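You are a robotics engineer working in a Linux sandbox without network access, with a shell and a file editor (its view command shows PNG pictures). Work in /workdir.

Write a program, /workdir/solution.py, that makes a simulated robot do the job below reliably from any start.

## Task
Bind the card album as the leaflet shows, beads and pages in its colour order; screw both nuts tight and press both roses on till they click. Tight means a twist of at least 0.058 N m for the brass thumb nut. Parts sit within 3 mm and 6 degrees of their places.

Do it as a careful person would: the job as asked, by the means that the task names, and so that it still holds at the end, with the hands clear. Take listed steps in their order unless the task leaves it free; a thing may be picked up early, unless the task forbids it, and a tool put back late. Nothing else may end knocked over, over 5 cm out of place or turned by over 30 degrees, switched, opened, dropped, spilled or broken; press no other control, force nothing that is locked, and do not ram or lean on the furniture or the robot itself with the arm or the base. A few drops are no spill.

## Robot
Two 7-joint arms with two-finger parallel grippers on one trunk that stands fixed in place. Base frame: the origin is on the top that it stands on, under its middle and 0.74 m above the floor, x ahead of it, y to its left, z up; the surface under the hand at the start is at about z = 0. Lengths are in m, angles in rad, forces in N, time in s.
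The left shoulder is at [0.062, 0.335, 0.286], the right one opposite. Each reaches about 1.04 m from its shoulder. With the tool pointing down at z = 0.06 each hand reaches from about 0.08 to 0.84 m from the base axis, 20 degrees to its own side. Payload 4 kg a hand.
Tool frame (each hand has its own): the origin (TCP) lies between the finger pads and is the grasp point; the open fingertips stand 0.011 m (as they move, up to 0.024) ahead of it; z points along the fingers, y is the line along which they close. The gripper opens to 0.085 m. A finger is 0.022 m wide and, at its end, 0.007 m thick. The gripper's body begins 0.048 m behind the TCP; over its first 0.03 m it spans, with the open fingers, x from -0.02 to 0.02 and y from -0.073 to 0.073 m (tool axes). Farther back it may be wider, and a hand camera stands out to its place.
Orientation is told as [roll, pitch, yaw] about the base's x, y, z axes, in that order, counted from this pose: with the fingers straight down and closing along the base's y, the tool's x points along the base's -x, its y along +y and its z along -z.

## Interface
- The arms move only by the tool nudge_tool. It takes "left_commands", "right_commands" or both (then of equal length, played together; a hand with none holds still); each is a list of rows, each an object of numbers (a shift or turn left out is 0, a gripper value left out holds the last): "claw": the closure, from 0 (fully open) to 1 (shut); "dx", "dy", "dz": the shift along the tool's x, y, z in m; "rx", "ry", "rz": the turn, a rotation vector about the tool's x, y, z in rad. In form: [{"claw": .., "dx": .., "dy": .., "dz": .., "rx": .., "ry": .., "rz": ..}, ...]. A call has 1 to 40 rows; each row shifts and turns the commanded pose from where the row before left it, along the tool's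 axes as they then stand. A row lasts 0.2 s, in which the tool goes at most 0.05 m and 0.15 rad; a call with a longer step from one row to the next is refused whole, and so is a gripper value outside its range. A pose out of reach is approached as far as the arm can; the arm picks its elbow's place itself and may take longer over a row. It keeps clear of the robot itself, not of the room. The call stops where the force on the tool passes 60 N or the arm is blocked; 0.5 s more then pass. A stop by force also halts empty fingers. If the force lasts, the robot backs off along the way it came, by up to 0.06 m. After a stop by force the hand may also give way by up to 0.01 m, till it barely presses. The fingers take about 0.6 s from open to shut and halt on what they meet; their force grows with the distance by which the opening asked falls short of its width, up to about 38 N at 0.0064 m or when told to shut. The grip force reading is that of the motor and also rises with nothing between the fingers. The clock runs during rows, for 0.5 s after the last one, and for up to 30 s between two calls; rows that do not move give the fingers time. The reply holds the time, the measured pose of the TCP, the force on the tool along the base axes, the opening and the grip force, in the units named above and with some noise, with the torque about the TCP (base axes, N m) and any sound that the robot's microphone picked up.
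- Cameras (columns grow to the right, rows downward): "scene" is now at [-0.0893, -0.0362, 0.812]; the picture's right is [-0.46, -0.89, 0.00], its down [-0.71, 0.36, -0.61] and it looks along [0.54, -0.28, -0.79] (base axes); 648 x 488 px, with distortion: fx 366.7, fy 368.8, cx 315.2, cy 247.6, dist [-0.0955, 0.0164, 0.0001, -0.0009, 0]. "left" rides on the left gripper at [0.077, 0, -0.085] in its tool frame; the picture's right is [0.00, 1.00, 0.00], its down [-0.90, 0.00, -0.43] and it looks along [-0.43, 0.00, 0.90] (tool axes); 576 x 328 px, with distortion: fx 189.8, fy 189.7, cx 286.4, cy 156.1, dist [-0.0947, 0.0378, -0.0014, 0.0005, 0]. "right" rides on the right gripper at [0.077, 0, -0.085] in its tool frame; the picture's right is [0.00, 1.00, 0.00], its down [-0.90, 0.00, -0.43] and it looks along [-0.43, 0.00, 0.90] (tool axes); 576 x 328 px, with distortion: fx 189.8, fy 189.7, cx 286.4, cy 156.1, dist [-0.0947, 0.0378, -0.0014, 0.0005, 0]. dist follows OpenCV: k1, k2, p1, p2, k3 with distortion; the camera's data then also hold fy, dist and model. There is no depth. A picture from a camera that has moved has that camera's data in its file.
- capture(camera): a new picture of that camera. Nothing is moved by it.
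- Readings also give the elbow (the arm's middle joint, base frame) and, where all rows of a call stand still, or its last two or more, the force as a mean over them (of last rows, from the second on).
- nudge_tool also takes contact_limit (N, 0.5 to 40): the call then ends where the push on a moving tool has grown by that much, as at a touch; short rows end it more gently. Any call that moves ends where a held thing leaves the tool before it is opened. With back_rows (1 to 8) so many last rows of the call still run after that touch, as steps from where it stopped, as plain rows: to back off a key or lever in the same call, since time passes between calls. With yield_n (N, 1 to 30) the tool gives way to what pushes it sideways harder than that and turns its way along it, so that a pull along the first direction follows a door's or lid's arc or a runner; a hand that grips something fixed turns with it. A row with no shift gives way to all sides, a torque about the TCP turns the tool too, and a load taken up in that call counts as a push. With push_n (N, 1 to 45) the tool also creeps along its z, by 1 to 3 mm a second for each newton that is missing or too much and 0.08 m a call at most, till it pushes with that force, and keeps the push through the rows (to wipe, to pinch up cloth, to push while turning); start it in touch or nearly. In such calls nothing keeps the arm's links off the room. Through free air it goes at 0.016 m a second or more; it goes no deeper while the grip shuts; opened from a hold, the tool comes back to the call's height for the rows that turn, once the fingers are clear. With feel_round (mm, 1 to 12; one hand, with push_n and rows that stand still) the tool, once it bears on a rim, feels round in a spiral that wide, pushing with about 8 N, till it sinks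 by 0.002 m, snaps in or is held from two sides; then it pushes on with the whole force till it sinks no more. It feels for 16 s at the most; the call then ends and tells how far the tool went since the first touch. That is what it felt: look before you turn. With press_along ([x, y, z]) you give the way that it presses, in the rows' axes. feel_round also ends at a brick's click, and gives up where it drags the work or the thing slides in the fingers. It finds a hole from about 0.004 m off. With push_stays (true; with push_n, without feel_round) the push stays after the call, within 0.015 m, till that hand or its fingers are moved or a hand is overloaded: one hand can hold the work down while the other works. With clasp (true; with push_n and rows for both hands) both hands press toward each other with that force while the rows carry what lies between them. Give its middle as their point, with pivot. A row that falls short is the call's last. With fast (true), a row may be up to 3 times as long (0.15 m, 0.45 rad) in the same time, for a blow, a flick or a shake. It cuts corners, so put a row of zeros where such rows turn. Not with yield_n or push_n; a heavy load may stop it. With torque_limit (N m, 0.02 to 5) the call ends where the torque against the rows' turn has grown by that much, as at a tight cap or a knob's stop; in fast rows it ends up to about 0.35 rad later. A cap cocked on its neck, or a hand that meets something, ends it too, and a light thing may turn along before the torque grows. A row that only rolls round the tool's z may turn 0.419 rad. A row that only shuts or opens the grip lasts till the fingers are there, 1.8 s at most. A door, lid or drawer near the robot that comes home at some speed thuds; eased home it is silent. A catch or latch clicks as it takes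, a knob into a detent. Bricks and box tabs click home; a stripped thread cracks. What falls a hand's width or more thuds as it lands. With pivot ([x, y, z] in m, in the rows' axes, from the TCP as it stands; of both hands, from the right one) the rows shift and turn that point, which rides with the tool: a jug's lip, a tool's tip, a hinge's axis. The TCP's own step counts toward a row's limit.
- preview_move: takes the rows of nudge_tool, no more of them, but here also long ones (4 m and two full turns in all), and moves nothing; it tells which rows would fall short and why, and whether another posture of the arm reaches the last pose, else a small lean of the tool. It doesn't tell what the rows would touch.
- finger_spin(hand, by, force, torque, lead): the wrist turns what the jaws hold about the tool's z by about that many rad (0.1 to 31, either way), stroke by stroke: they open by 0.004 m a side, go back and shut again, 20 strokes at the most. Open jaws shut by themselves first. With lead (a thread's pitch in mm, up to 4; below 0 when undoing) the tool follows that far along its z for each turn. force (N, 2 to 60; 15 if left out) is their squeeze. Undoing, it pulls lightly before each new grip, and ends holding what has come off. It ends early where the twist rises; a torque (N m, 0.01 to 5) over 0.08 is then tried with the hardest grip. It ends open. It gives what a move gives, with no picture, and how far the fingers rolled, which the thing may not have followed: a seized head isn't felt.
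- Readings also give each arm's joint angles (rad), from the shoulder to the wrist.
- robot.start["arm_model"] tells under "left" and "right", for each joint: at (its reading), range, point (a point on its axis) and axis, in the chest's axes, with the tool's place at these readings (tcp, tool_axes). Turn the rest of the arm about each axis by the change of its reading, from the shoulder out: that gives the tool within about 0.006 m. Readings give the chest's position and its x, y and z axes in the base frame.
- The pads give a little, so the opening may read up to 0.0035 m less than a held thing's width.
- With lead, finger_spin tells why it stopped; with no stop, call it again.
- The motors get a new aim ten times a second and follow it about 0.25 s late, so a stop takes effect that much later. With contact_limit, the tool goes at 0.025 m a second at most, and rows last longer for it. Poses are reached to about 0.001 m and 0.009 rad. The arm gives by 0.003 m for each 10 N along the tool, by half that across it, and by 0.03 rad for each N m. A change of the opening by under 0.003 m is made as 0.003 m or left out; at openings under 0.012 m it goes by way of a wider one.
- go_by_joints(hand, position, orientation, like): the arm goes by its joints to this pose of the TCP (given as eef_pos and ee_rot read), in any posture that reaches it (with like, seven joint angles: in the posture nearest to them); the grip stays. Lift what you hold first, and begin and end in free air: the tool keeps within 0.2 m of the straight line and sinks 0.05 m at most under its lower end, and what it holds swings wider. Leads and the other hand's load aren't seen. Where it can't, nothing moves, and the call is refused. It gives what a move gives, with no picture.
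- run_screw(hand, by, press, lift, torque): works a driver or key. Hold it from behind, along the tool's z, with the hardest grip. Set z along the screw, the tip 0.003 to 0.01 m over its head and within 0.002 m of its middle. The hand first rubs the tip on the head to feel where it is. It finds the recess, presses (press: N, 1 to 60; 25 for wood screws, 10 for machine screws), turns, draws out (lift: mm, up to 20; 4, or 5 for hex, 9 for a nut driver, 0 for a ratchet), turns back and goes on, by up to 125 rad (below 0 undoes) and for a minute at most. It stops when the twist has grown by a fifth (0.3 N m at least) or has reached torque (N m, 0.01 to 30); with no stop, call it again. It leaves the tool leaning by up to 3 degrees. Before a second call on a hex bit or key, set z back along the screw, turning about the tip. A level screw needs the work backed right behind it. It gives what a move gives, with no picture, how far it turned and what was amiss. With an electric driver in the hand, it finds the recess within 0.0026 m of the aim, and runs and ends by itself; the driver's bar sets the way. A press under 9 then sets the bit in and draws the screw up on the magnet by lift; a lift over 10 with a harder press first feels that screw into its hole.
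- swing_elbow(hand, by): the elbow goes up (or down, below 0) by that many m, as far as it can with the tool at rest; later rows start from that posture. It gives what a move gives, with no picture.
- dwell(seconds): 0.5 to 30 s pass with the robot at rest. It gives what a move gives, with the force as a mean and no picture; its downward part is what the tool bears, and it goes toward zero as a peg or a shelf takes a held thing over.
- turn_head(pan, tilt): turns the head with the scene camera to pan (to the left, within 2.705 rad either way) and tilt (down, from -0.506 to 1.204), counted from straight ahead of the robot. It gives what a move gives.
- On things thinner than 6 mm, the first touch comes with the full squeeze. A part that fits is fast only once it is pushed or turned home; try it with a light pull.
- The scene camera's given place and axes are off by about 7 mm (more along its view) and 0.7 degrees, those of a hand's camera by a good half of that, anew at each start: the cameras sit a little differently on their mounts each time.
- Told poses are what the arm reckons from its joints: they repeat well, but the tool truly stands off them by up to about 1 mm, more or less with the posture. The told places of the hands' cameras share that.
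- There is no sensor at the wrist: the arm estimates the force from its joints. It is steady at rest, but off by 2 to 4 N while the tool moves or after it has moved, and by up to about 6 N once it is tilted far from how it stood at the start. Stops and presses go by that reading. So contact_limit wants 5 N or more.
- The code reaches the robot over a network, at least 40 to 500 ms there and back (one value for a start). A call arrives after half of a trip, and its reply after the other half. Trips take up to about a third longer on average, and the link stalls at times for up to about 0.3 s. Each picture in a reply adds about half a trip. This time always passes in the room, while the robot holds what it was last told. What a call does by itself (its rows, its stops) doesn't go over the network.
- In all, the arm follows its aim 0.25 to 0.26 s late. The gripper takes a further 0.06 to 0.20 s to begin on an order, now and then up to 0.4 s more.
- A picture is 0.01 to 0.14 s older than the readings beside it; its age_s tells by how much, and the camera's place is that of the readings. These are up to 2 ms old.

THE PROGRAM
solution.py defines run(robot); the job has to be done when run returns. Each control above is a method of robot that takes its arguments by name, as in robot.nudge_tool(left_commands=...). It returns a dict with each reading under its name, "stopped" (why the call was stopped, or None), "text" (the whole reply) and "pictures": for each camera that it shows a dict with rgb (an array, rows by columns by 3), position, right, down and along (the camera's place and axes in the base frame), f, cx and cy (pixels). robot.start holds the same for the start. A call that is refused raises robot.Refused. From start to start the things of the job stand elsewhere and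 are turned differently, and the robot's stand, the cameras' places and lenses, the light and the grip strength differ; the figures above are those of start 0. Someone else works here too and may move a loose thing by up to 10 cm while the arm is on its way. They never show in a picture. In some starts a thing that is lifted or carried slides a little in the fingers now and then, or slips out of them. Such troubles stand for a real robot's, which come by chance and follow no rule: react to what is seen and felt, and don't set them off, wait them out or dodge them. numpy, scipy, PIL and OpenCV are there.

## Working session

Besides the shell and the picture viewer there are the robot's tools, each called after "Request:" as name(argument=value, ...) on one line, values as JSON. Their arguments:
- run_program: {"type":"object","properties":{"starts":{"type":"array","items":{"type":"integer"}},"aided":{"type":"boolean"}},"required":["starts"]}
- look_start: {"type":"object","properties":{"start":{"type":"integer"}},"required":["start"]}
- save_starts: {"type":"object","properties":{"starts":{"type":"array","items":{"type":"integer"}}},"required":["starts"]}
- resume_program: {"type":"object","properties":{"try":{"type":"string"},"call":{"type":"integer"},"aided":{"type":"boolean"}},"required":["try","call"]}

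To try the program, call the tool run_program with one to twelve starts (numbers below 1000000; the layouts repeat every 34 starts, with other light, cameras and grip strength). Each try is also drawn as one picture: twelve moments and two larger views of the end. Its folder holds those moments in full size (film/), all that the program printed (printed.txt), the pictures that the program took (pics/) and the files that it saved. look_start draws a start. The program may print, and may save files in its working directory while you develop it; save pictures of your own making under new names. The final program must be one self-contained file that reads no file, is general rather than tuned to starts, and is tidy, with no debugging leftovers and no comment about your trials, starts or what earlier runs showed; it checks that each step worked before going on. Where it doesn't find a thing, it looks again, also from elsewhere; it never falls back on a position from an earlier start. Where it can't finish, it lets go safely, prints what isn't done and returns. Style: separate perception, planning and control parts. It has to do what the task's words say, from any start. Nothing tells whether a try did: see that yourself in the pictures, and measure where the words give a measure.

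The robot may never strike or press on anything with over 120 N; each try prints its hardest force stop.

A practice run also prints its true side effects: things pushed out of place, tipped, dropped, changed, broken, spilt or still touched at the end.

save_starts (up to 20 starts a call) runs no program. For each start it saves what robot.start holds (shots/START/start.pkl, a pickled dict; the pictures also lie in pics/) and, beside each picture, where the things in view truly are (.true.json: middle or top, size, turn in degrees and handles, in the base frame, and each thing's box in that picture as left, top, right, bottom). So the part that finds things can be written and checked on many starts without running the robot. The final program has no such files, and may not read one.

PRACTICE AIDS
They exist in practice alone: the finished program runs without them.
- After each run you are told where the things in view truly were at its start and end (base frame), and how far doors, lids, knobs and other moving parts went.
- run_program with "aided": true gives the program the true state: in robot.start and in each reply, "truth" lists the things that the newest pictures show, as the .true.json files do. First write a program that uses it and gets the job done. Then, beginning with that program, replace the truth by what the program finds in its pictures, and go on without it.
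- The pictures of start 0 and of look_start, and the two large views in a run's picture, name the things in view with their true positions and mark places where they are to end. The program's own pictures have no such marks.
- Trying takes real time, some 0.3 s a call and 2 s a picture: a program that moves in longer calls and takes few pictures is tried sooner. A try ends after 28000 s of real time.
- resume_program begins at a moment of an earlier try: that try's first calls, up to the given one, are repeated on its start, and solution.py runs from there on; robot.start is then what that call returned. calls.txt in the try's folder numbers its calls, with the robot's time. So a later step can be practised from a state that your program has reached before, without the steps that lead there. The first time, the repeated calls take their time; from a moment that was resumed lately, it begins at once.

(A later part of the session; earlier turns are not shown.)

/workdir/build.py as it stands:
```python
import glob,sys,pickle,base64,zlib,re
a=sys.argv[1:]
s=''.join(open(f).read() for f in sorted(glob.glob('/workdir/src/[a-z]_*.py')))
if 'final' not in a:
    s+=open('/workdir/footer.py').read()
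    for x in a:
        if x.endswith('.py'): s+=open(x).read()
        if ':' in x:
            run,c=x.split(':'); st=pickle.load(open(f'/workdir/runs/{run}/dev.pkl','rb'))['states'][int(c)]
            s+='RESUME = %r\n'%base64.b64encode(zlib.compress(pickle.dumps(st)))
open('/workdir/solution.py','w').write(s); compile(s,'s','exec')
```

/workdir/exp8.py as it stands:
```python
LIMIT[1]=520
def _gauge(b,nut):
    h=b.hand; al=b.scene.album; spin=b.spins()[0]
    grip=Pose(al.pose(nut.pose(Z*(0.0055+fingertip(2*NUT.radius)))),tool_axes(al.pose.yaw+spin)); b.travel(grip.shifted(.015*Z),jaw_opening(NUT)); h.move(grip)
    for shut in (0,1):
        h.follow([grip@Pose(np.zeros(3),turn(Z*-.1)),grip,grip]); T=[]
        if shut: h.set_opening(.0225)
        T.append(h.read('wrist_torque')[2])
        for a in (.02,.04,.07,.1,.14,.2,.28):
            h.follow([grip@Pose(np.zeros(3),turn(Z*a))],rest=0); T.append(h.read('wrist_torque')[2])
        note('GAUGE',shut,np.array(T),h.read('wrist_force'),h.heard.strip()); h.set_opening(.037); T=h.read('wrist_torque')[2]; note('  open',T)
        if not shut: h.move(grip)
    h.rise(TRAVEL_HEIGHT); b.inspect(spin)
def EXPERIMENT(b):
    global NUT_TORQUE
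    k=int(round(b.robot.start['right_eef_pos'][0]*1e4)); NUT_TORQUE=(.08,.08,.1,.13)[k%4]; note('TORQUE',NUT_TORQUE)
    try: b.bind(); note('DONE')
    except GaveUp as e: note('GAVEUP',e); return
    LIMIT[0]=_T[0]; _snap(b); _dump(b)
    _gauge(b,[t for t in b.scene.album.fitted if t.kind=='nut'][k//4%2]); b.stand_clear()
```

```bash
cd /workdir && cat src/f_scene.py src/h_planner.py src/i_hand.py
```

```text
# ======================================================================================
# Perception: what is known of the scene
# ======================================================================================


@dataclass
class Album:
    """The back cover, and what has been put on it with poses in its frame."""

    pose: Pose
    fitted: list = field(default_factory=list)

    def things(self):
        return [Thing("back cover", self.pose)] + [Thing(thing.kind, self.pose @ thing.pose) for thing in self.fitted]

    def top(self):
        """The uppermost board, in the album's frame."""
        boards = [thing for thing in self.fitted if isinstance(thing.shape, Board)]
        return boards[-1] if boards else Thing("back cover", Pose(np.zeros(3)))

    def level(self):
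        return self.top().pose.p[2] + self.top().shape.height

    def posts(self):
        return Posts(min(0.03, POST_TOP - self.level() - 0.003))

    def caps(self):
        """The bodies of its nuts and roses, which hide the posts and studs."""
        return [body for thing in self.things() if thing.kind in ("nut", "rose") for body in thing.bodies(0.002)]

    def seat(self, kind, index):
        """Where the first or second thing of a kind goes next, in the album's frame."""
        if isinstance(SHAPES[kind], Board):
            return Pose(Z * (self.level() + BEAD.height))
        return Pose((STUDS if kind == "rose" else POSTS)[index] + Z * self.level())

    def locate(self, view):
        """Finds the album anew by its uppermost board and its posts; returns whether it did."""
        top, view = self.top(), view.without(self.caps())
        expected = self.pose @ top.pose
        pose = fit_pose([view], top.shape, expected, slack(0.003, 0.001, 0.02, 0.03))
        if support([view], top.shape, pose) < 0.6:
            pose = next((board.pose for board in find_boards(view, expected.p[2]) if board.kind == top.kind), None)
            if pose is None:
                return False
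        if np.linalg.norm((pose(POSTS) - expected(POSTS))[:, :2], axis=1).max() > 0.0015:
            self.pose = Pose.level(*pose.p[:2], MAT_TOP, pose.yaw)
        self.refine(view, self.posts())
        return True

    def is_seated(self, view, thing, rise=0.003):
        """Whether the picture shows a fitted thing at its place, or at most so much higher."""
        place = self.pose @ thing.pose
        tilt = 0.02 * isinstance(thing.shape, Board)
        pose = fit_pose([view], thing.shape, place, slack(0.001, 0.002, tilt, tilt))
        error = place.inverse() @ pose
        note("seated", thing.kind, error.p * 1e3, rotation_vector(error.R) * 1e3, support([view], thing.shape, pose))
        return (support([view], thing.shape, pose) > 0.45 and np.linalg.norm(error.p[:2]) < 0.003
                and error.p[2] < rise and np.linalg.norm(rotation_vector(error.R)) < 0.1)

    def refine(self, view, pins):
        """Corrects the pose by the posts or a stud; returns how well they were seen."""
        pose = fit_pose([view], pins, self.pose, slack(0.001, 0.0001, 0, 0.01), (3, 2, 1.5))
        score = support([view], pins, pose)
        if score > 0.35:
            self.pose = pose.at_height(MAT_TOP)
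        return score


@dataclass
class Scene:
    table: Table
    leaflet: Pose
    album: Album
    loose: list

    def covered(self):
        """Convex bodies behind which no small part can be made out."""
        boards = [thing for thing in self.loose if isinstance(thing.shape, Board)]
        bodies = [body for thing in boards + self.album.things() for body in thing.bodies(0.003)]
        (x, y), width = BOARD_HALF + 0.003, SHEET_HALF_WIDTH + 0.005
        return bodies + [self.album.pose(lattice([-x, x], [-y, y], [0, self.album.level()])),
                         self.leaflet(lattice([-width, width], [-0.003, 0.3], [0.0])),
                         lattice([0, 1.2], [-1, self.table.right_edge + 0.002], [0.0]),
                         lattice([-0.2, 0.115], [-1, 1], [0.0])]

    def notice(self, view):
        """Brings the loose things that this picture shows up to date."""
        self.notice_boards(view)
        covered = self.covered()
        found = find_parts(view, self.table, covered)
        for thing in found:
            if thing.kind == "white bead" and self.album.top().kind == "front cover":
                thing.kind = "rose"  # no beads are left by then
        for thing in [thing for thing in self.loose if isinstance(thing.shape, Round)]:
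            twin = nearest(found, thing.middle, 0.012)
            if twin and {twin.kind, thing.kind} == {"pink bead", "white bead"}:
                twin.kind = thing.kind = "pink bead"
            if twin and twin.score < 0.9 * thing.score:
                found.remove(twin)
            elif twin or in_plain_sight(view, thing.middle, 0.02, covered):
                self.loose.remove(thing)
        self.loose += found

    def notice_boards(self, view, search=False):
        for board in [thing for thing in self.loose if isinstance(thing.shape, Board)]:
            if view.outline(board.shape, board.pose)[3] > 0.55 and steepness(view, board.middle) < 0.9:
                pose = fit_pose([view], board.shape, board.pose, slack(0.002, 0.0005, 0.005, 0.02), (3, 2))
                if support([view], board.shape, pose) < 0.55:
                    self.loose.remove(board)
                    search = True
        for board in find_boards(view) if search else []:
            if np.linalg.norm((board.pose.p - self.album.pose.p)[:2]) > 0.06 and board.kind != "back cover" and (
                    board.kind not in [thing.kind for thing in self.album.fitted]):
                self.loose = [thing for thing in self.loose if thing.kind != board.kind] + [board]


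def nearest(things, place, within=np.inf):
    distances = [np.linalg.norm((thing.middle - place)[:2]) for thing in things]
    return things[int(np.argmin(distances))] if things and min(distances) < within else None


def steepness(view, point):
    """The angle from the vertical at which the camera sees a point."""
    return np.arccos(unit(view.camera.p - point)[2])


def in_plain_sight(view, point, radius, covered):
    ground = GroundMap(view, point[2], 0.004, steepest=0.85)
    around = np.linalg.norm(ground.points - point, axis=2)
    bare = ~ground.behind(covered)
    return around.min() < 0.004 and ground.seen[around < radius].all() and bare[around < 0.004].all()


def fit_held(view, held):
    """A thing in the fingers, with its pose in the tool frame; it may have slid or turned between the pads."""
    shape, guess = held.shape, view.tool @ held.pose
    if isinstance(shape, Round):
        poses = [fit_pose([view], shape, guess, slack(0.0006, 0.0007, 0, 0), (3, 2, 1.5))]
    else:
        poses = [fit_pose([view], shape, guess, slack(0.002, 0.002, 0.05, 0.03), (5, 3, 2, 1.5))]
    if support([view], shape, poses[0]) < (0.7 if isinstance(shape, Board) else 0.3):
        pivot = view.tool @ Pose(held.handle[1](Z * held.handle[0].shoulder / 2))
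        shifts = lattice(np.linspace(-0.006, 0.006, 9), [0.0], np.linspace(-0.003, 0.006, 7)) @ view.tool.R.T
        swings = [best_shift(view, shape, pivot @ Pose(np.zeros(3), turn(Y * angle)) @ pivot.inverse() @ guess, shifts)
                  for angle in np.linspace(-0.6, 0.6, 41)]
        poses.append(fit_pose([view], shape, max(swings, key=lambda swing: swing[0])[1],
                              slack(0.001, 0.001, 0.03, 0.03), (3, 2, 1.5)))
    return max((Thing(held.kind, view.tool.inverse() @ pose, support([view], shape, pose)) for pose in poses),
               key=lambda fit: fit.score)


# ======================================================================================
# Planning: clearance, routes, grasps and places to set things down
# ======================================================================================

TRAVEL_HEIGHT = 0.13  # of the TCP; a held thing then clears the posts
HUB = np.array([0.48, -0.25, 0.28])  # of the TCP, where the arm has room to change its posture
USUAL_POSTURE = np.array([-0.5, 0.6, -1.5, 2.1, 0.65, 1.1, 1.8])
YAWS = np.radians(np.arange(0, 360, 10))
SPINS = np.radians([0, 15, -15, 30, -30])  # of the hand against the album, with the posts in sight
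LEANS = np.radians([0, 10, -10, 20, -20, 30, -30, 40, 50, 58])


class Relief:
    """The height of whatever stands on the table, in cells of a millimetre."""

    CORNER, CELLS = np.array([0.0, -0.56]), np.array([1150, 900])

    def __init__(self, scene, bodies):
        self.heights = np.zeros(self.CELLS, np.float32)
        (x, y), width = scene.table.mat_half + 0.001, SHEET_HALF_WIDTH + 0.01
        fixed = [scene.table.mat(corners_of(-x, x, -y, y, MAT_TOP))]
        for height in np.arange(0.008, SHEET_LENGTH * np.cos(SHEET_LEAN) + 0.008, 0.008):
            front = (height - 0.008) * np.tan(SHEET_LEAN) - 0.002
            fixed.append(scene.leaflet(corners_of(-width, width, front, 0.3, height)))
        for body in sorted(fixed + bodies, key=lambda body: body[:, 2].max()):
            outline = cv2.convexHull(np.ascontiguousarray(self.cells(body)[:, ::-1]))
            cv2.fillConvexPoly(self.heights, outline, float(body[:, 2].max()))

    def cells(self, points):
        return ((points[..., :2] - self.CORNER) * 1000 + 0.5).astype(np.int32)

    def clearance(self, points):
        """How far a set of points, along the last axis but one, could sink."""
        i, j = np.moveaxis(np.clip(self.cells(points), 0, self.CELLS - 1), -1, 0)
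        return (points[..., 2] - self.heights[i, j]).min(-1)


def box_surface(low, high, spacing):
    points = lattice(*[np.linspace(a, b, int((b - a) / spacing) + 2) for a, b in zip(low, high)])
    return points[(np.isclose(points, low) | np.isclose(points, high)).any(1)]


@functools.lru_cache(maxsize=None)
def hand_points(opening, margin=0.002):
    """Points all over the hand, grown sideways by the margin."""
    grow = np.array([margin, margin, 0.0])
    boxes = [*finger_boxes(opening), *WRIST_BOXES]
    spacings = [0.007, 0.012, 0.02, 0.03] * 2 + [0.03, 0.05, 0.07, 0.035]
    return np.vstack([box_surface(low - grow, high + grow, spacing)
                      for (low, high), spacing in zip(boxes, spacings)]).astype(np.float32)


def underside(shape, margin=0.0):
    """Points of a thing's underside."""
    if isinstance(shape, Round):
        return np.vstack([prism(np.zeros(3), shape.radius + margin, shape.height), np.zeros(3)])
    return lattice(*[np.linspace(-half, half, 13) for half in BOARD_HALF + margin], [0.0])


def jaw_opening(shape):
    """The opening with which the fingers come down round a thing."""
    return round(2 * (shape if isinstance(shape, Round) else KNOB).radius + 0.012, 3)


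def centred(thing):
    """A thing in the tool frame, once the shutting fingers have squared it up between them."""
    shape, handle = thing.handle
    middle, axis = handle(Z * shape.shoulder / 2), handle.R[:, 2]
    squared = unit(axis * [1, 0, 1]) if abs(axis[1]) < 0.6 else Y * np.sign(axis[1])
    return Thing(thing.kind, Pose(middle * [1, 0, 1], turn_onto(axis, squared)) @ thing.pose.shifted(-middle))


def landing_cost(thing, tilt):
    """How far from ready a round part is once it is let go with its axis at this angle from upright."""
    if thing.shape is BEAD:
        tilt = min(tilt, np.pi - tilt)
    if tilt < 0.8:
        return tilt**2
    return 1.5 if abs(tilt - np.pi / 2) < 0.13 else 4.0


def best_landing(thing, axis_in_tool, lean):
    """The lean at which to set down a thing that was taken with this lean, and what that leaves to do."""
    if isinstance(thing.shape, Board):
        return min(((landing_cost(thing, np.arccos(min(1.0, (tool_axes(0, end) @ axis_in_tool)[2]))), end)
                    for end in lean + np.linspace(-0.2, 0.2, 21)))[::-1]
    tilts = [np.arccos(np.clip((tool_axes(0, end) @ axis_in_tool)[2], -1, 1)) for end in LEANS]
    return min((landing_cost(thing, tilt) + 0.1 * abs(end), end) for tilt, end in zip(tilts, LEANS))[::-1]


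def viewpoint(axes, target, height=TRAVEL_HEIGHT, upward=0.0):
    """The tool's pose from which the target shows that many rad above the middle of the picture."""
    sight = axes @ turn(Y * (upward - 0.445)) @ Z
    camera_height = height + (axes @ CAMERA_IN_TOOL)[2]
    return Pose(target + sight * (camera_height - target[2]) / sight[2] - axes @ CAMERA_IN_TOOL, axes)


class Planner:
    def __init__(self, kinematics, scene):
        self.kinematics, self.scene = kinematics, scene

    def relief(self, target):
        """The relief of the scene with this thing in it, less its handle."""
        others = [thing for thing in self.scene.loose + self.scene.album.things() if thing is not target]
        return Relief(self.scene, [body for thing in others for body in thing.bodies(0.001)] + target.bodies(0.001)[1:])

    def route(self, start, joints, goal, load=np.zeros((0, 3))):
        """Poses that lead up, across and down to the goal with the joints at the end, or None."""
        points = np.vstack([hand_points(0.04), load])
        relief = Relief(self.scene, [body for thing in self.scene.album.things() for body in thing.bodies(0.005)])
        high_start, high_goal = (pose.at_height(max(pose.p[2], TRAVEL_HEIGHT)) for pose in (start, goal))
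        least = min(0.012, relief.clearance(np.array([high_start(points), high_goal(points)])).min() - 0.002)
        middle = self.scene.table.mat.p[1]
        aside = [pose.shifted(Y * min(0.0, middle - pose.p[1])) for pose in (high_start, high_goal)]
        hub = np.array([0.5, middle, TRAVEL_HEIGHT])
        spin = wrap(lean_and_yaw(goal.R)[1] - lean_and_yaw(start.R)[1])
        turns = sorted((-1, 0, 1), key=lambda extra: abs(spin + 2 * np.pi * extra))
        for extra in [extra for extra in turns if abs(joints[6] + spin + 2 * np.pi * extra) < 4.6]:
            for leave, arrive in ((high_start, high_goal), aside, (Pose(hub, start.R), Pose(hub, goal.R))):
                across = line(high_start, leave) + line(leave, arrive, extra) + line(arrive, high_goal)
                poses = line(start, high_start) + across + line(high_goal, goal)
                if all(relief.clearance(pose(points)) > least for pose in across):
                    end = self.kinematics.follow(poses, joints)
                    if end is not None:
                        return poses, end
        return None

    def way_back(self, joints):
        """Postures that lead clear of the leaflet to the usual one at the hub, or none."""
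        usual = self.kinematics.inverse(Pose(HUB, TOOL_DOWN), USUAL_POSTURE, SWIVEL)
        usual[6] = np.clip(joints[6], -2.4, 2.4)
        relief, points = Relief(self.scene, []), hand_points(0.04)
        if any(relief.clearance(self.kinematics.forward(posture)[0](points)) < 0.08
               for posture in np.linspace(joints, usual, 20)):
            return []
        return np.linspace(joints, usual, int(np.abs(usual - joints).max()) + 2)[1:]

    def grasps(self, thing, yaws, leans, near_yaw):
        """Poses of the tool that take the thing, the best first, each with its lean."""
        handle, pose = thing.handle
        relief, opening = self.relief(thing), jaw_opening(thing.shape)
        core = pose(np.linspace(0.05, 0.95, 8)[:, None] * Z * handle.shoulder)
        middle, tip = core.mean(0), fingertip(2 * handle.radius)
        tight = np.vstack([hand_points(opening), hand_points(round(2 * handle.radius, 3))[:80]])
        loose = hand_points(opening, 0.006)
        found = []
        for yaw, lean in itertools.product(yaws, leans):
            axes = tool_axes(yaw, lean)
            if not self.kinematics.reaches(middle - tip * axes[:, 2], axes):
                continue
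            offsets = np.arange(-0.009, 0.0091, 0.003)
            places = middle - tip * axes[:, 2] + offsets[:, None] * tool_axes(yaw)[:, 0]
            room = relief.clearance(places[:, None] + tight @ axes.T) - 0.0025
            sink = np.minimum(room, 0.008)
            places[:, 2] -= sink
            local = (core - places[:, None]) @ axes
            inside = np.minimum(0.011 - np.abs(local[..., 0]), tip - local[..., 2])
            hold = np.clip(inside / 0.004, 0, 1).mean(1)
            cramped = relief.clearance(places[:, None] + loose @ axes.T) < 0
            costs = 2 * (1 - hold) + 0.5 * cramped + 12 * np.abs(offsets)
            best = np.argmin(costs)
            if hold[best] > 0.2:
                axis = pose.R[:, 2] @ axes
                cost = costs[best] + 0.8 * abs(lean) + 0.6 * abs(axis[1]) + 0.08 * abs(wrap(yaw - near_yaw))
                found.append((cost + best_landing(thing, axis, lean)[1], Pose(places[best], axes), lean))
        return [grasp[1:] for grasp in sorted(found, key=lambda grasp: grasp[0])]

    def is_easy_to_take(self, thing):
        """Whether the hand could come down squarely on a board that lies so."""
        if isinstance(thing.shape, Round):
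            return True
        flat = Thing(thing.kind, Pose.level(*thing.pose.p[:2], MAT_TOP, thing.pose.yaw))
        return len(self.grasps(flat, flat.pose.yaw + SPINS, [0.0], 0.0)) >= 3

    def parkings(self, thing, in_hand, lean, start, reserved=(), ignoring=()):
        """Poses of the tool that set the thing down on free mat in easy reach, the best first."""
        table, is_board = self.scene.table, isinstance(thing.shape, Board)
        others = [other for other in self.scene.loose if other is not thing and other not in ignoring]
        bodies = [body for other in others + list(reserved) + self.scene.album.things() for body in other.bodies(0.002)]
        relief = Relief(self.scene, bodies)
        spots = table.mat(lattice(*[np.arange(0.025 - half, half - 0.025, 0.012) for half in table.mat_half], [0.0]))
        spots = spots[self.kinematics.reaches(spots * 1.0, TOOL_DOWN)
                      & (np.abs(np.linalg.norm((spots - self.kinematics.shoulder)[:, :2], axis=1) - 0.49) < 0.19)]
        held = Thing(thing.kind, in_hand)
        handle = held.handle[1](Z * held.handle[0].height / 2)
        footprint = in_hand(underside(thing.shape, 0.003))
        around = ring(0.022, count=16) * (thing.shape.radius / 0.022 + 0.9) if not is_board else np.zeros((1, 3))
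        hand = hand_points(jaw_opening(thing.shape))
        found = []
        for yaw in YAWS[::2]:
            axes = tool_axes(yaw, lean)
            lowest = (np.vstack([in_hand(underside(thing.shape)), hand]) @ axes.T)[:, 2].min()
            places = spots - axes @ handle * [1, 1, 0] + Z * (MAT_TOP - lowest)
            places = places[self.kinematics.reaches(places, axes)]
            room = np.vstack([footprint @ axes.T, around + axes @ handle]) * [1, 1, 0] + lowest * Z
            places = places[relief.clearance(places[:, None] + room.astype(np.float32)) > -0.001]
            if is_board:
                places = places[table.off_mat(places + axes @ in_hand.p) < -0.03]
            overhang = np.maximum(table.off_mat(places[:, None] + room[::6]), 0).max(1)
            costs = (np.linalg.norm(places - start.p, axis=1) + 10 * overhang
                     + 0.1 * abs(wrap(yaw - lean_and_yaw(start.R)[1])))
            found += [(costs[index], Pose(places[index], axes)) for index in np.argsort(costs)[:40]]
        return (pose for _, pose in sorted(found, key=lambda parking: parking[0])
                if relief.clearance(pose(hand)) > -0.001)


# ======================================================================================
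# Control: one hand
# ======================================================================================

FULL_OPENING = 0.085
TOUCH = 6.0  # N
NUT_TORQUE = 0.08  # N m; 0.058 counts as tight
NUT_PITCH = 1.0  # mm


class Hand:
    """Moves a hand by rows, and keeps track of the pose that it was told to take."""

    def __init__(self, robot, side):
        self.robot, self.side, self.reading = robot, side, robot.start
        self.command = self.pose
        self.mount, self.gains = np.zeros(6), np.ones(3, np.float32)
        self.heard = ""

    def read(self, name):
        return np.array(self.reading[f"{self.side}_{name}"])

    @property
    def pose(self):
        return Pose(self.read("eef_pos"), Rotation.from_euler("xyz", self.read("ee_rot")).as_matrix() @ TOOL_DOWN)

    @property
    def joints(self):
        return self.read("joint angles")

    @property
    def opening(self):
        return float(self.read("gripper_width"))

    def call(self, control, aim=None, **arguments):
        """Runs a control of the robot; returns why it stopped early, if it did."""
        self.reading = getattr(self.robot, control)(**arguments)
        self.heard += f" {self.reading.get('heard', '')}"
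        pose = self.pose
        arrived = aim is not None and not self.reading["stopped"] and (
            np.linalg.norm(aim.p - pose.p) < 0.003 and np.linalg.norm(rotation_vector(aim.R.T @ pose.R)) < 0.02)
        self.command = aim.shifted(0.3 * (pose.p - aim.p)) if arrived else pose
        return self.reading["stopped"]

    def follow(self, poses, opening=None, rest=1, **options):
        """Goes through the poses, a row each, and then stands still for some rows."""
        poses = list(poses) + [poses[-1] if poses else self.command] * rest
        for first in range(0, len(poses), 40):
            batch, rows = poses[first:first + 40], []
            for before, after in zip([poses[first - 1] if first else self.command] + batch, batch):
                step = before.inverse() @ after
                rows.append(dict(zip(("dx", "dy", "dz", "rx", "ry", "rz"),
                                     np.r_[step.p, rotation_vector(step.R)].tolist())))
            if opening is not None:
                rows[0]["claw"] = float(np.clip(1 - opening / FULL_OPENING, 0, 1))
            stopped = self.call("nudge_tool", batch[-1], **{f"{self.side}_commands": rows}, **options)
            if stopped:
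                return stopped
        return None

    def take_posture(self, pose, joints):
        """Goes by the joints to this pose, in the posture nearest to these angles; returns whether it did."""
        orientation = Rotation.from_matrix(pose.R @ TOOL_DOWN).as_euler("xyz")
        try:
            return not self.call("go_by_joints", pose, hand=self.side, position=pose.p.tolist(),
                                 orientation=orientation.tolist(), like=joints.tolist())
        except self.robot.Refused as refusal:
            note("refused", refusal)
            return False

    def move(self, goal, step=ROW_SHIFT, **options):
        return self.follow(line(self.command, goal, step=step), **options)

    def rise(self, height, **options):
        """Goes straight up or down till the TCP is at this height."""
        return self.move(self.command.shifted(Z * (height - self.pose.p[2])), **options)

    def lower_gently(self, height, force=TOUCH):
        return self.rise(height, step=0.004, rest=0, contact_limit=force)

    def press_down(self, height, force):
        """Goes down to this height, on through stops by force for as long as it gets further."""
        before = np.inf
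        while height + 0.0025 < self.pose.p[2] < before - 0.0015:
            before = self.pose.p[2]
            self.lower_gently(height, force)
        return self.pose.p[2] < height + 0.0035

    def circle_down(self, start, end, radius=0.0008):
        """Goes down between these heights in small circles, so that a bore finds its way over a step."""
        centre, heights = self.command, np.arange(start, end, -0.0002)
        circling = [centre.at_height(height).shifted(radius * turn(Z * 1.1 * row) @ X)
                    for row, height in enumerate(heights)]
        return self.follow(circling + [centre.at_height(end)])

    def approach(self, goal, points=np.zeros((1, 3)), tolerance=0.0007):
        """Comes down to the goal, and again with a better aim if these tool points stand beside their places."""
        aim = goal
        self.move(aim)
        for _ in range(3):
            error = (goal(points) - self.pose(points)) * [1, 1, 0]
            if np.linalg.norm(error, axis=1).max() < tolerance:
                break
            aim = aim.shifted(0.5 * error.mean(0))
            self.follow([aim.shifted(0.005 * Z), aim])

    def twist(self, angle):
        """Screws the nut between the jaws on by this angle at most; returns whether it has come tight."""
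        stopped = self.call("finger_spin", hand=self.side, by=angle, force=15, torque=NUT_TORQUE, lead=NUT_PITCH)
        note("twist", angle, self.reading["fingers rolled"], self.reading["strokes"], stopped, self.heard.strip(), self.pose.p * 1e3)
        return "twist" in (stopped or "")

    def set_opening(self, opening):
        self.follow([], opening, rest=2)

    def look(self):
        picture = self.robot.capture(camera=self.side)["pictures"][self.side]
        return View(picture, self.pose, self.opening, self.mount, self.gains)
```

```bash
cd /workdir && python build.py exp8.py && python mock.py 2>&1 | tail -20; cat last.sh; cat stats.py
```

```text
examined rose [ 0.736  -0.3867  0.    ] 0.0 4.131455770617463
straighten [-0.331   1.3984 -1.7108  0.6183  1.5836  1.7921  2.8439] 1.6684284231330218
straightened [-0.5562  0.5969 -1.2419  1.5488  0.5696  1.4071  2.4   ] 0.6997644153524978
examined rose [ 0.736  -0.3867  0.    ] 0.0 4.131455770617463
search
examined rose [ 0.736  -0.3867  0.    ] 0.0 4.131455770617463
examined rose [ 0.736  -0.3867  0.    ] 0.0 4.131455770617463
Traceback (most recent call last):
  File "/workdir/mock.py", line 28, in <module>
    print([(t.kind,t.middle) for t in b.scene.loose]); b.work(); print('done',m.n); LIMIT=[0,0]; src=open('exp8.py').read(); dev.LIMIT=LIMIT; exec(src,dev.__dict__); dev._gauge(b,b.scene.album.fitted[-3]); b.stand_clear(); print(m.pose.p)
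                                                       ~~~~~~^^
  File "/workdir/src/j_job.py", line 489, in work
    self.add(*self.steps[0])
    ~~~~~~~~^^^^^^^^^^^^^^^^
  File "/workdir/src/j_job.py", line 466, in add
    self.fetch(kind, spins)
    ~~~~~~~~~~^^^^^^^^^^^^^
  File "/workdir/src/j_job.py", line 282, in fetch
    raise GaveUp(f"no {kind} could be taken")
dev.GaveUp: no rose could be taken
for d in "$@"; do echo == $d; grep -E '^c[0-9]' runs/$d/notes.txt | tac | sed '/=====/q' | tac | grep -v swing | cut -c1-150 | head -${N:-20}; done
import re,sys,glob,numpy as np,collections
np.set_printoptions(precision=2,suppress=True,linewidth=200)
num=lambda s:[float(x) for x in re.findall(r'-?\d+\.?\d*(?:e-?\d+)?',s)]
S=collections.defaultdict(list)
for f in sorted(glob.glob(f'runs/{sys.argv[1]}*/notes.txt')):
    kind=None; first=True
    for l in open(f):
        m=re.match(r'c(\d+) p(-?\d+) t(\d+) +(\S+) ?(.*)',l)
        if not m: continue
        c,p,t,w,rest=m.groups(); tag=f.split('/')[1][-3:]+':'+c+'/'+p
        if w=='=====': kind=rest[:-2]; kind='page' if 'page' in kind else kind
        if w=='gripped': first=True
        if w=='held': S['held1' if first else 'held2',kind].append((tag,num(rest))); first=False
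        if w in('hover','posts','seated','holes'): S[w,kind].append((tag,num(rest)))
        if w=='album' and kind and len(num(rest))==9: S[w,'all'].append((tag,num(rest)))
        if w=='threaded': S[w,kind].append((tag,num(rest)))
for k in sorted(S,key=str):
    A=np.array([v for _,v in S[k]]); print(k,len(A),'\n   min',A.min(0),'med',np.median(A,0),'max',A.max(0))
```

```bash
cd /workdir && cat mock.py; python mock.py 2>&1 | head -60; ls runs | tail -30
```

```text
from dev import *
import dev
class Mock:
    class Refused(Exception): pass
    def __init__(s,b): s.b=b; s.pose=b.hand.pose; s.j=b.hand.joints; s.w=.085; s.start=dict(b.hand.reading); s.n=0; s.floor=None
    def rd(s,**k):
        s.n+=1; return dict(right_eef_pos=s.pose.p,right_ee_rot=Rotation.from_matrix(s.pose.R@TOOL_DOWN).as_euler('xyz'),right_gripper_width=s.w,right_wrist_force=[0,0,0],right_wrist_torque=[0,0,0],**{'right_joint angles':s.j},**{'stopped':None,**k})
    def nudge_tool(s,right_commands,**o):
        for r in right_commands:
            s.pose=s.pose@Pose(np.array([r['dx'],r['dy'],r['dz']]),turn([r['rx'],r['ry'],r['rz']])); j=s.b.kinematics.inverse(s.pose,s.j); s.j=s.j if j is None else j
            if 'claw' in r: s.w=max(.085*(1-r['claw']),.025)
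        return s.rd(**({'heard':'snap'} if o.get('contact_limit',0)>10 else {}))
    def go_by_joints(s,position,orientation,like,hand): s.j=np.array(like); s.pose=s.b.kinematics.forward(s.j)[0]; return s.rd()
    def finger_spin(s,by,**k): s.w=.037; return s.rd(**{'fingers rolled':by,'strokes':1,'stopped':'the twist rose' if by<5 else None})
    def capture(s,camera):
        w=s.b.run.d['views'][97]; c=s.pose@Pose(*w['tool']).inverse()@Pose(*w['told']); R=c.R
        return dict(pictures=dict(right=dict(rgb=cv2.imdecode(w['png'],1),f=w['focal'][0],fy=w['focal'][1],cx=w['middle'][0],cy=w['middle'][1],dist=w['dist'],position=c.p,right=R[:,0],down=R[:,1],along=R[:,2])))
if __name__=='__main__':
    r=Run('014_start209'); ks=sorted(r.d['states']); b=binder('014_start209',ks[-2]); print(b.steps); m=b.hand.robot=b.robot=Mock(b)
    dev.note=lambda *w: print(*w) if len(b.steps)<2 and w[0]!='rose' else None
    def wrap_(cls,name,val):
        f=getattr(cls,name)
        def g(*a,**k): f(*a,**k); return val
        setattr(cls,name,g)
    wrap_(Album,'is_seated',True); Album.locate=lambda s,v:(v.without(s.caps()),True)[1]; Album.refine=lambda *a:1; Binder.measure_held=lambda *a:True
    Scene.notice=lambda *a:None; Scene.notice_boards=lambda *a,**k:None; dev.fit_part=lambda v,t,tb:t; dev.fit_pose=lambda v,s,g,*a:g; dev.support=lambda *a:1.
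    [setattr(t,'kind','rose') for t in b.scene.loose if t.kind=='white bead']
    print([(t.kind,t.middle) for t in b.scene.loose]); b.work(); print('done',m.n); LIMIT=[0,0]; src=open('exp8.py').read(); dev.LIMIT=LIMIT; exec(src,dev.__dict__); dev._gauge(b,b.scene.album.fitted[-3]); b.stand_clear(); print(m.pose.p)
[('nut', 0), ('nut', 1), ('rose', 0), ('rose', 1)]
[('nut', array([ 0.676 , -0.069 ,  0.0125])), ('rose', array([ 0.736 , -0.3867,  0.008 ])), ('nut', array([ 0.5338, -0.0329,  0.0125])), ('rose', array([ 0.4197, -0.2954,  0.014 ]))]
examined rose [ 0.736  -0.3867  0.    ] 0.0 4.131455770617463
straighten [ 0.0373  1.0853  0.4383  0.6585 -0.3878  1.4494 -2.9131] -0.3672662769362492
straightened [-0.5562  0.5969 -1.2419  1.5488  0.5696  1.4071  2.4   ] 0.6997644153524978
examined rose [ 0.736  -0.3867  0.    ] 0.0 4.131455770617463
search
examined rose [ 0.736  -0.3867  0.    ] 0.0 4.131455770617463
examined rose [ 0.736  -0.3867  0.    ] 0.0 4.131455770617463
search
examined rose [ 0.736  -0.3867  0.    ] 0.0 4.131455770617463
examined rose [ 0.736  -0.3867  0.    ] 0.0 4.131455770617463
search
examined rose [ 0.736  -0.3867  0.    ] 0.0 4.131455770617463
examined rose [ 0.736  -0.3867  0.    ] 0.0 4.131455770617463
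Traceback (most recent call last):
  File "/workdir/mock.py", line 28, in <module>
    print([(t.kind,t.middle) for t in b.scene.loose]); b.work(); print('done',m.n); LIMIT=[0,0]; src=open('exp8.py').read(); dev.LIMIT=LIMIT; exec(src,dev.__dict__); dev._gauge(b,b.scene.album.fitted[-3]); b.stand_clear(); print(m.pose.p)
                                                       ~~~~~~^^
  File "/workdir/src/j_job.py", line 489, in work
    self.add(*self.steps[0])
    ~~~~~~~~^^^^^^^^^^^^^^^^
  File "/workdir/src/j_job.py", line 466, in add
    self.fetch(kind, spins)
    ~~~~~~~~~~^^^^^^^^^^^^^
  File "/workdir/src/j_job.py", line 282, in fetch
    raise GaveUp(f"no {kind} could be taken")
dev.GaveUp: no rose could be taken
015_start1
015_start13
015_start5
015_start6
015_start8
015_start9
016_start0
016_start1
016_start10
016_start12
016_start14
016_start16
016_start17
016_start20
016_start23
016_start24
016_start7
016_start9
017_start305
017_start317
017_start319
017_start320
017_start324
017_start325
017_start327
017_start328
017_start332
017_start333
017_start334
017_start335
```

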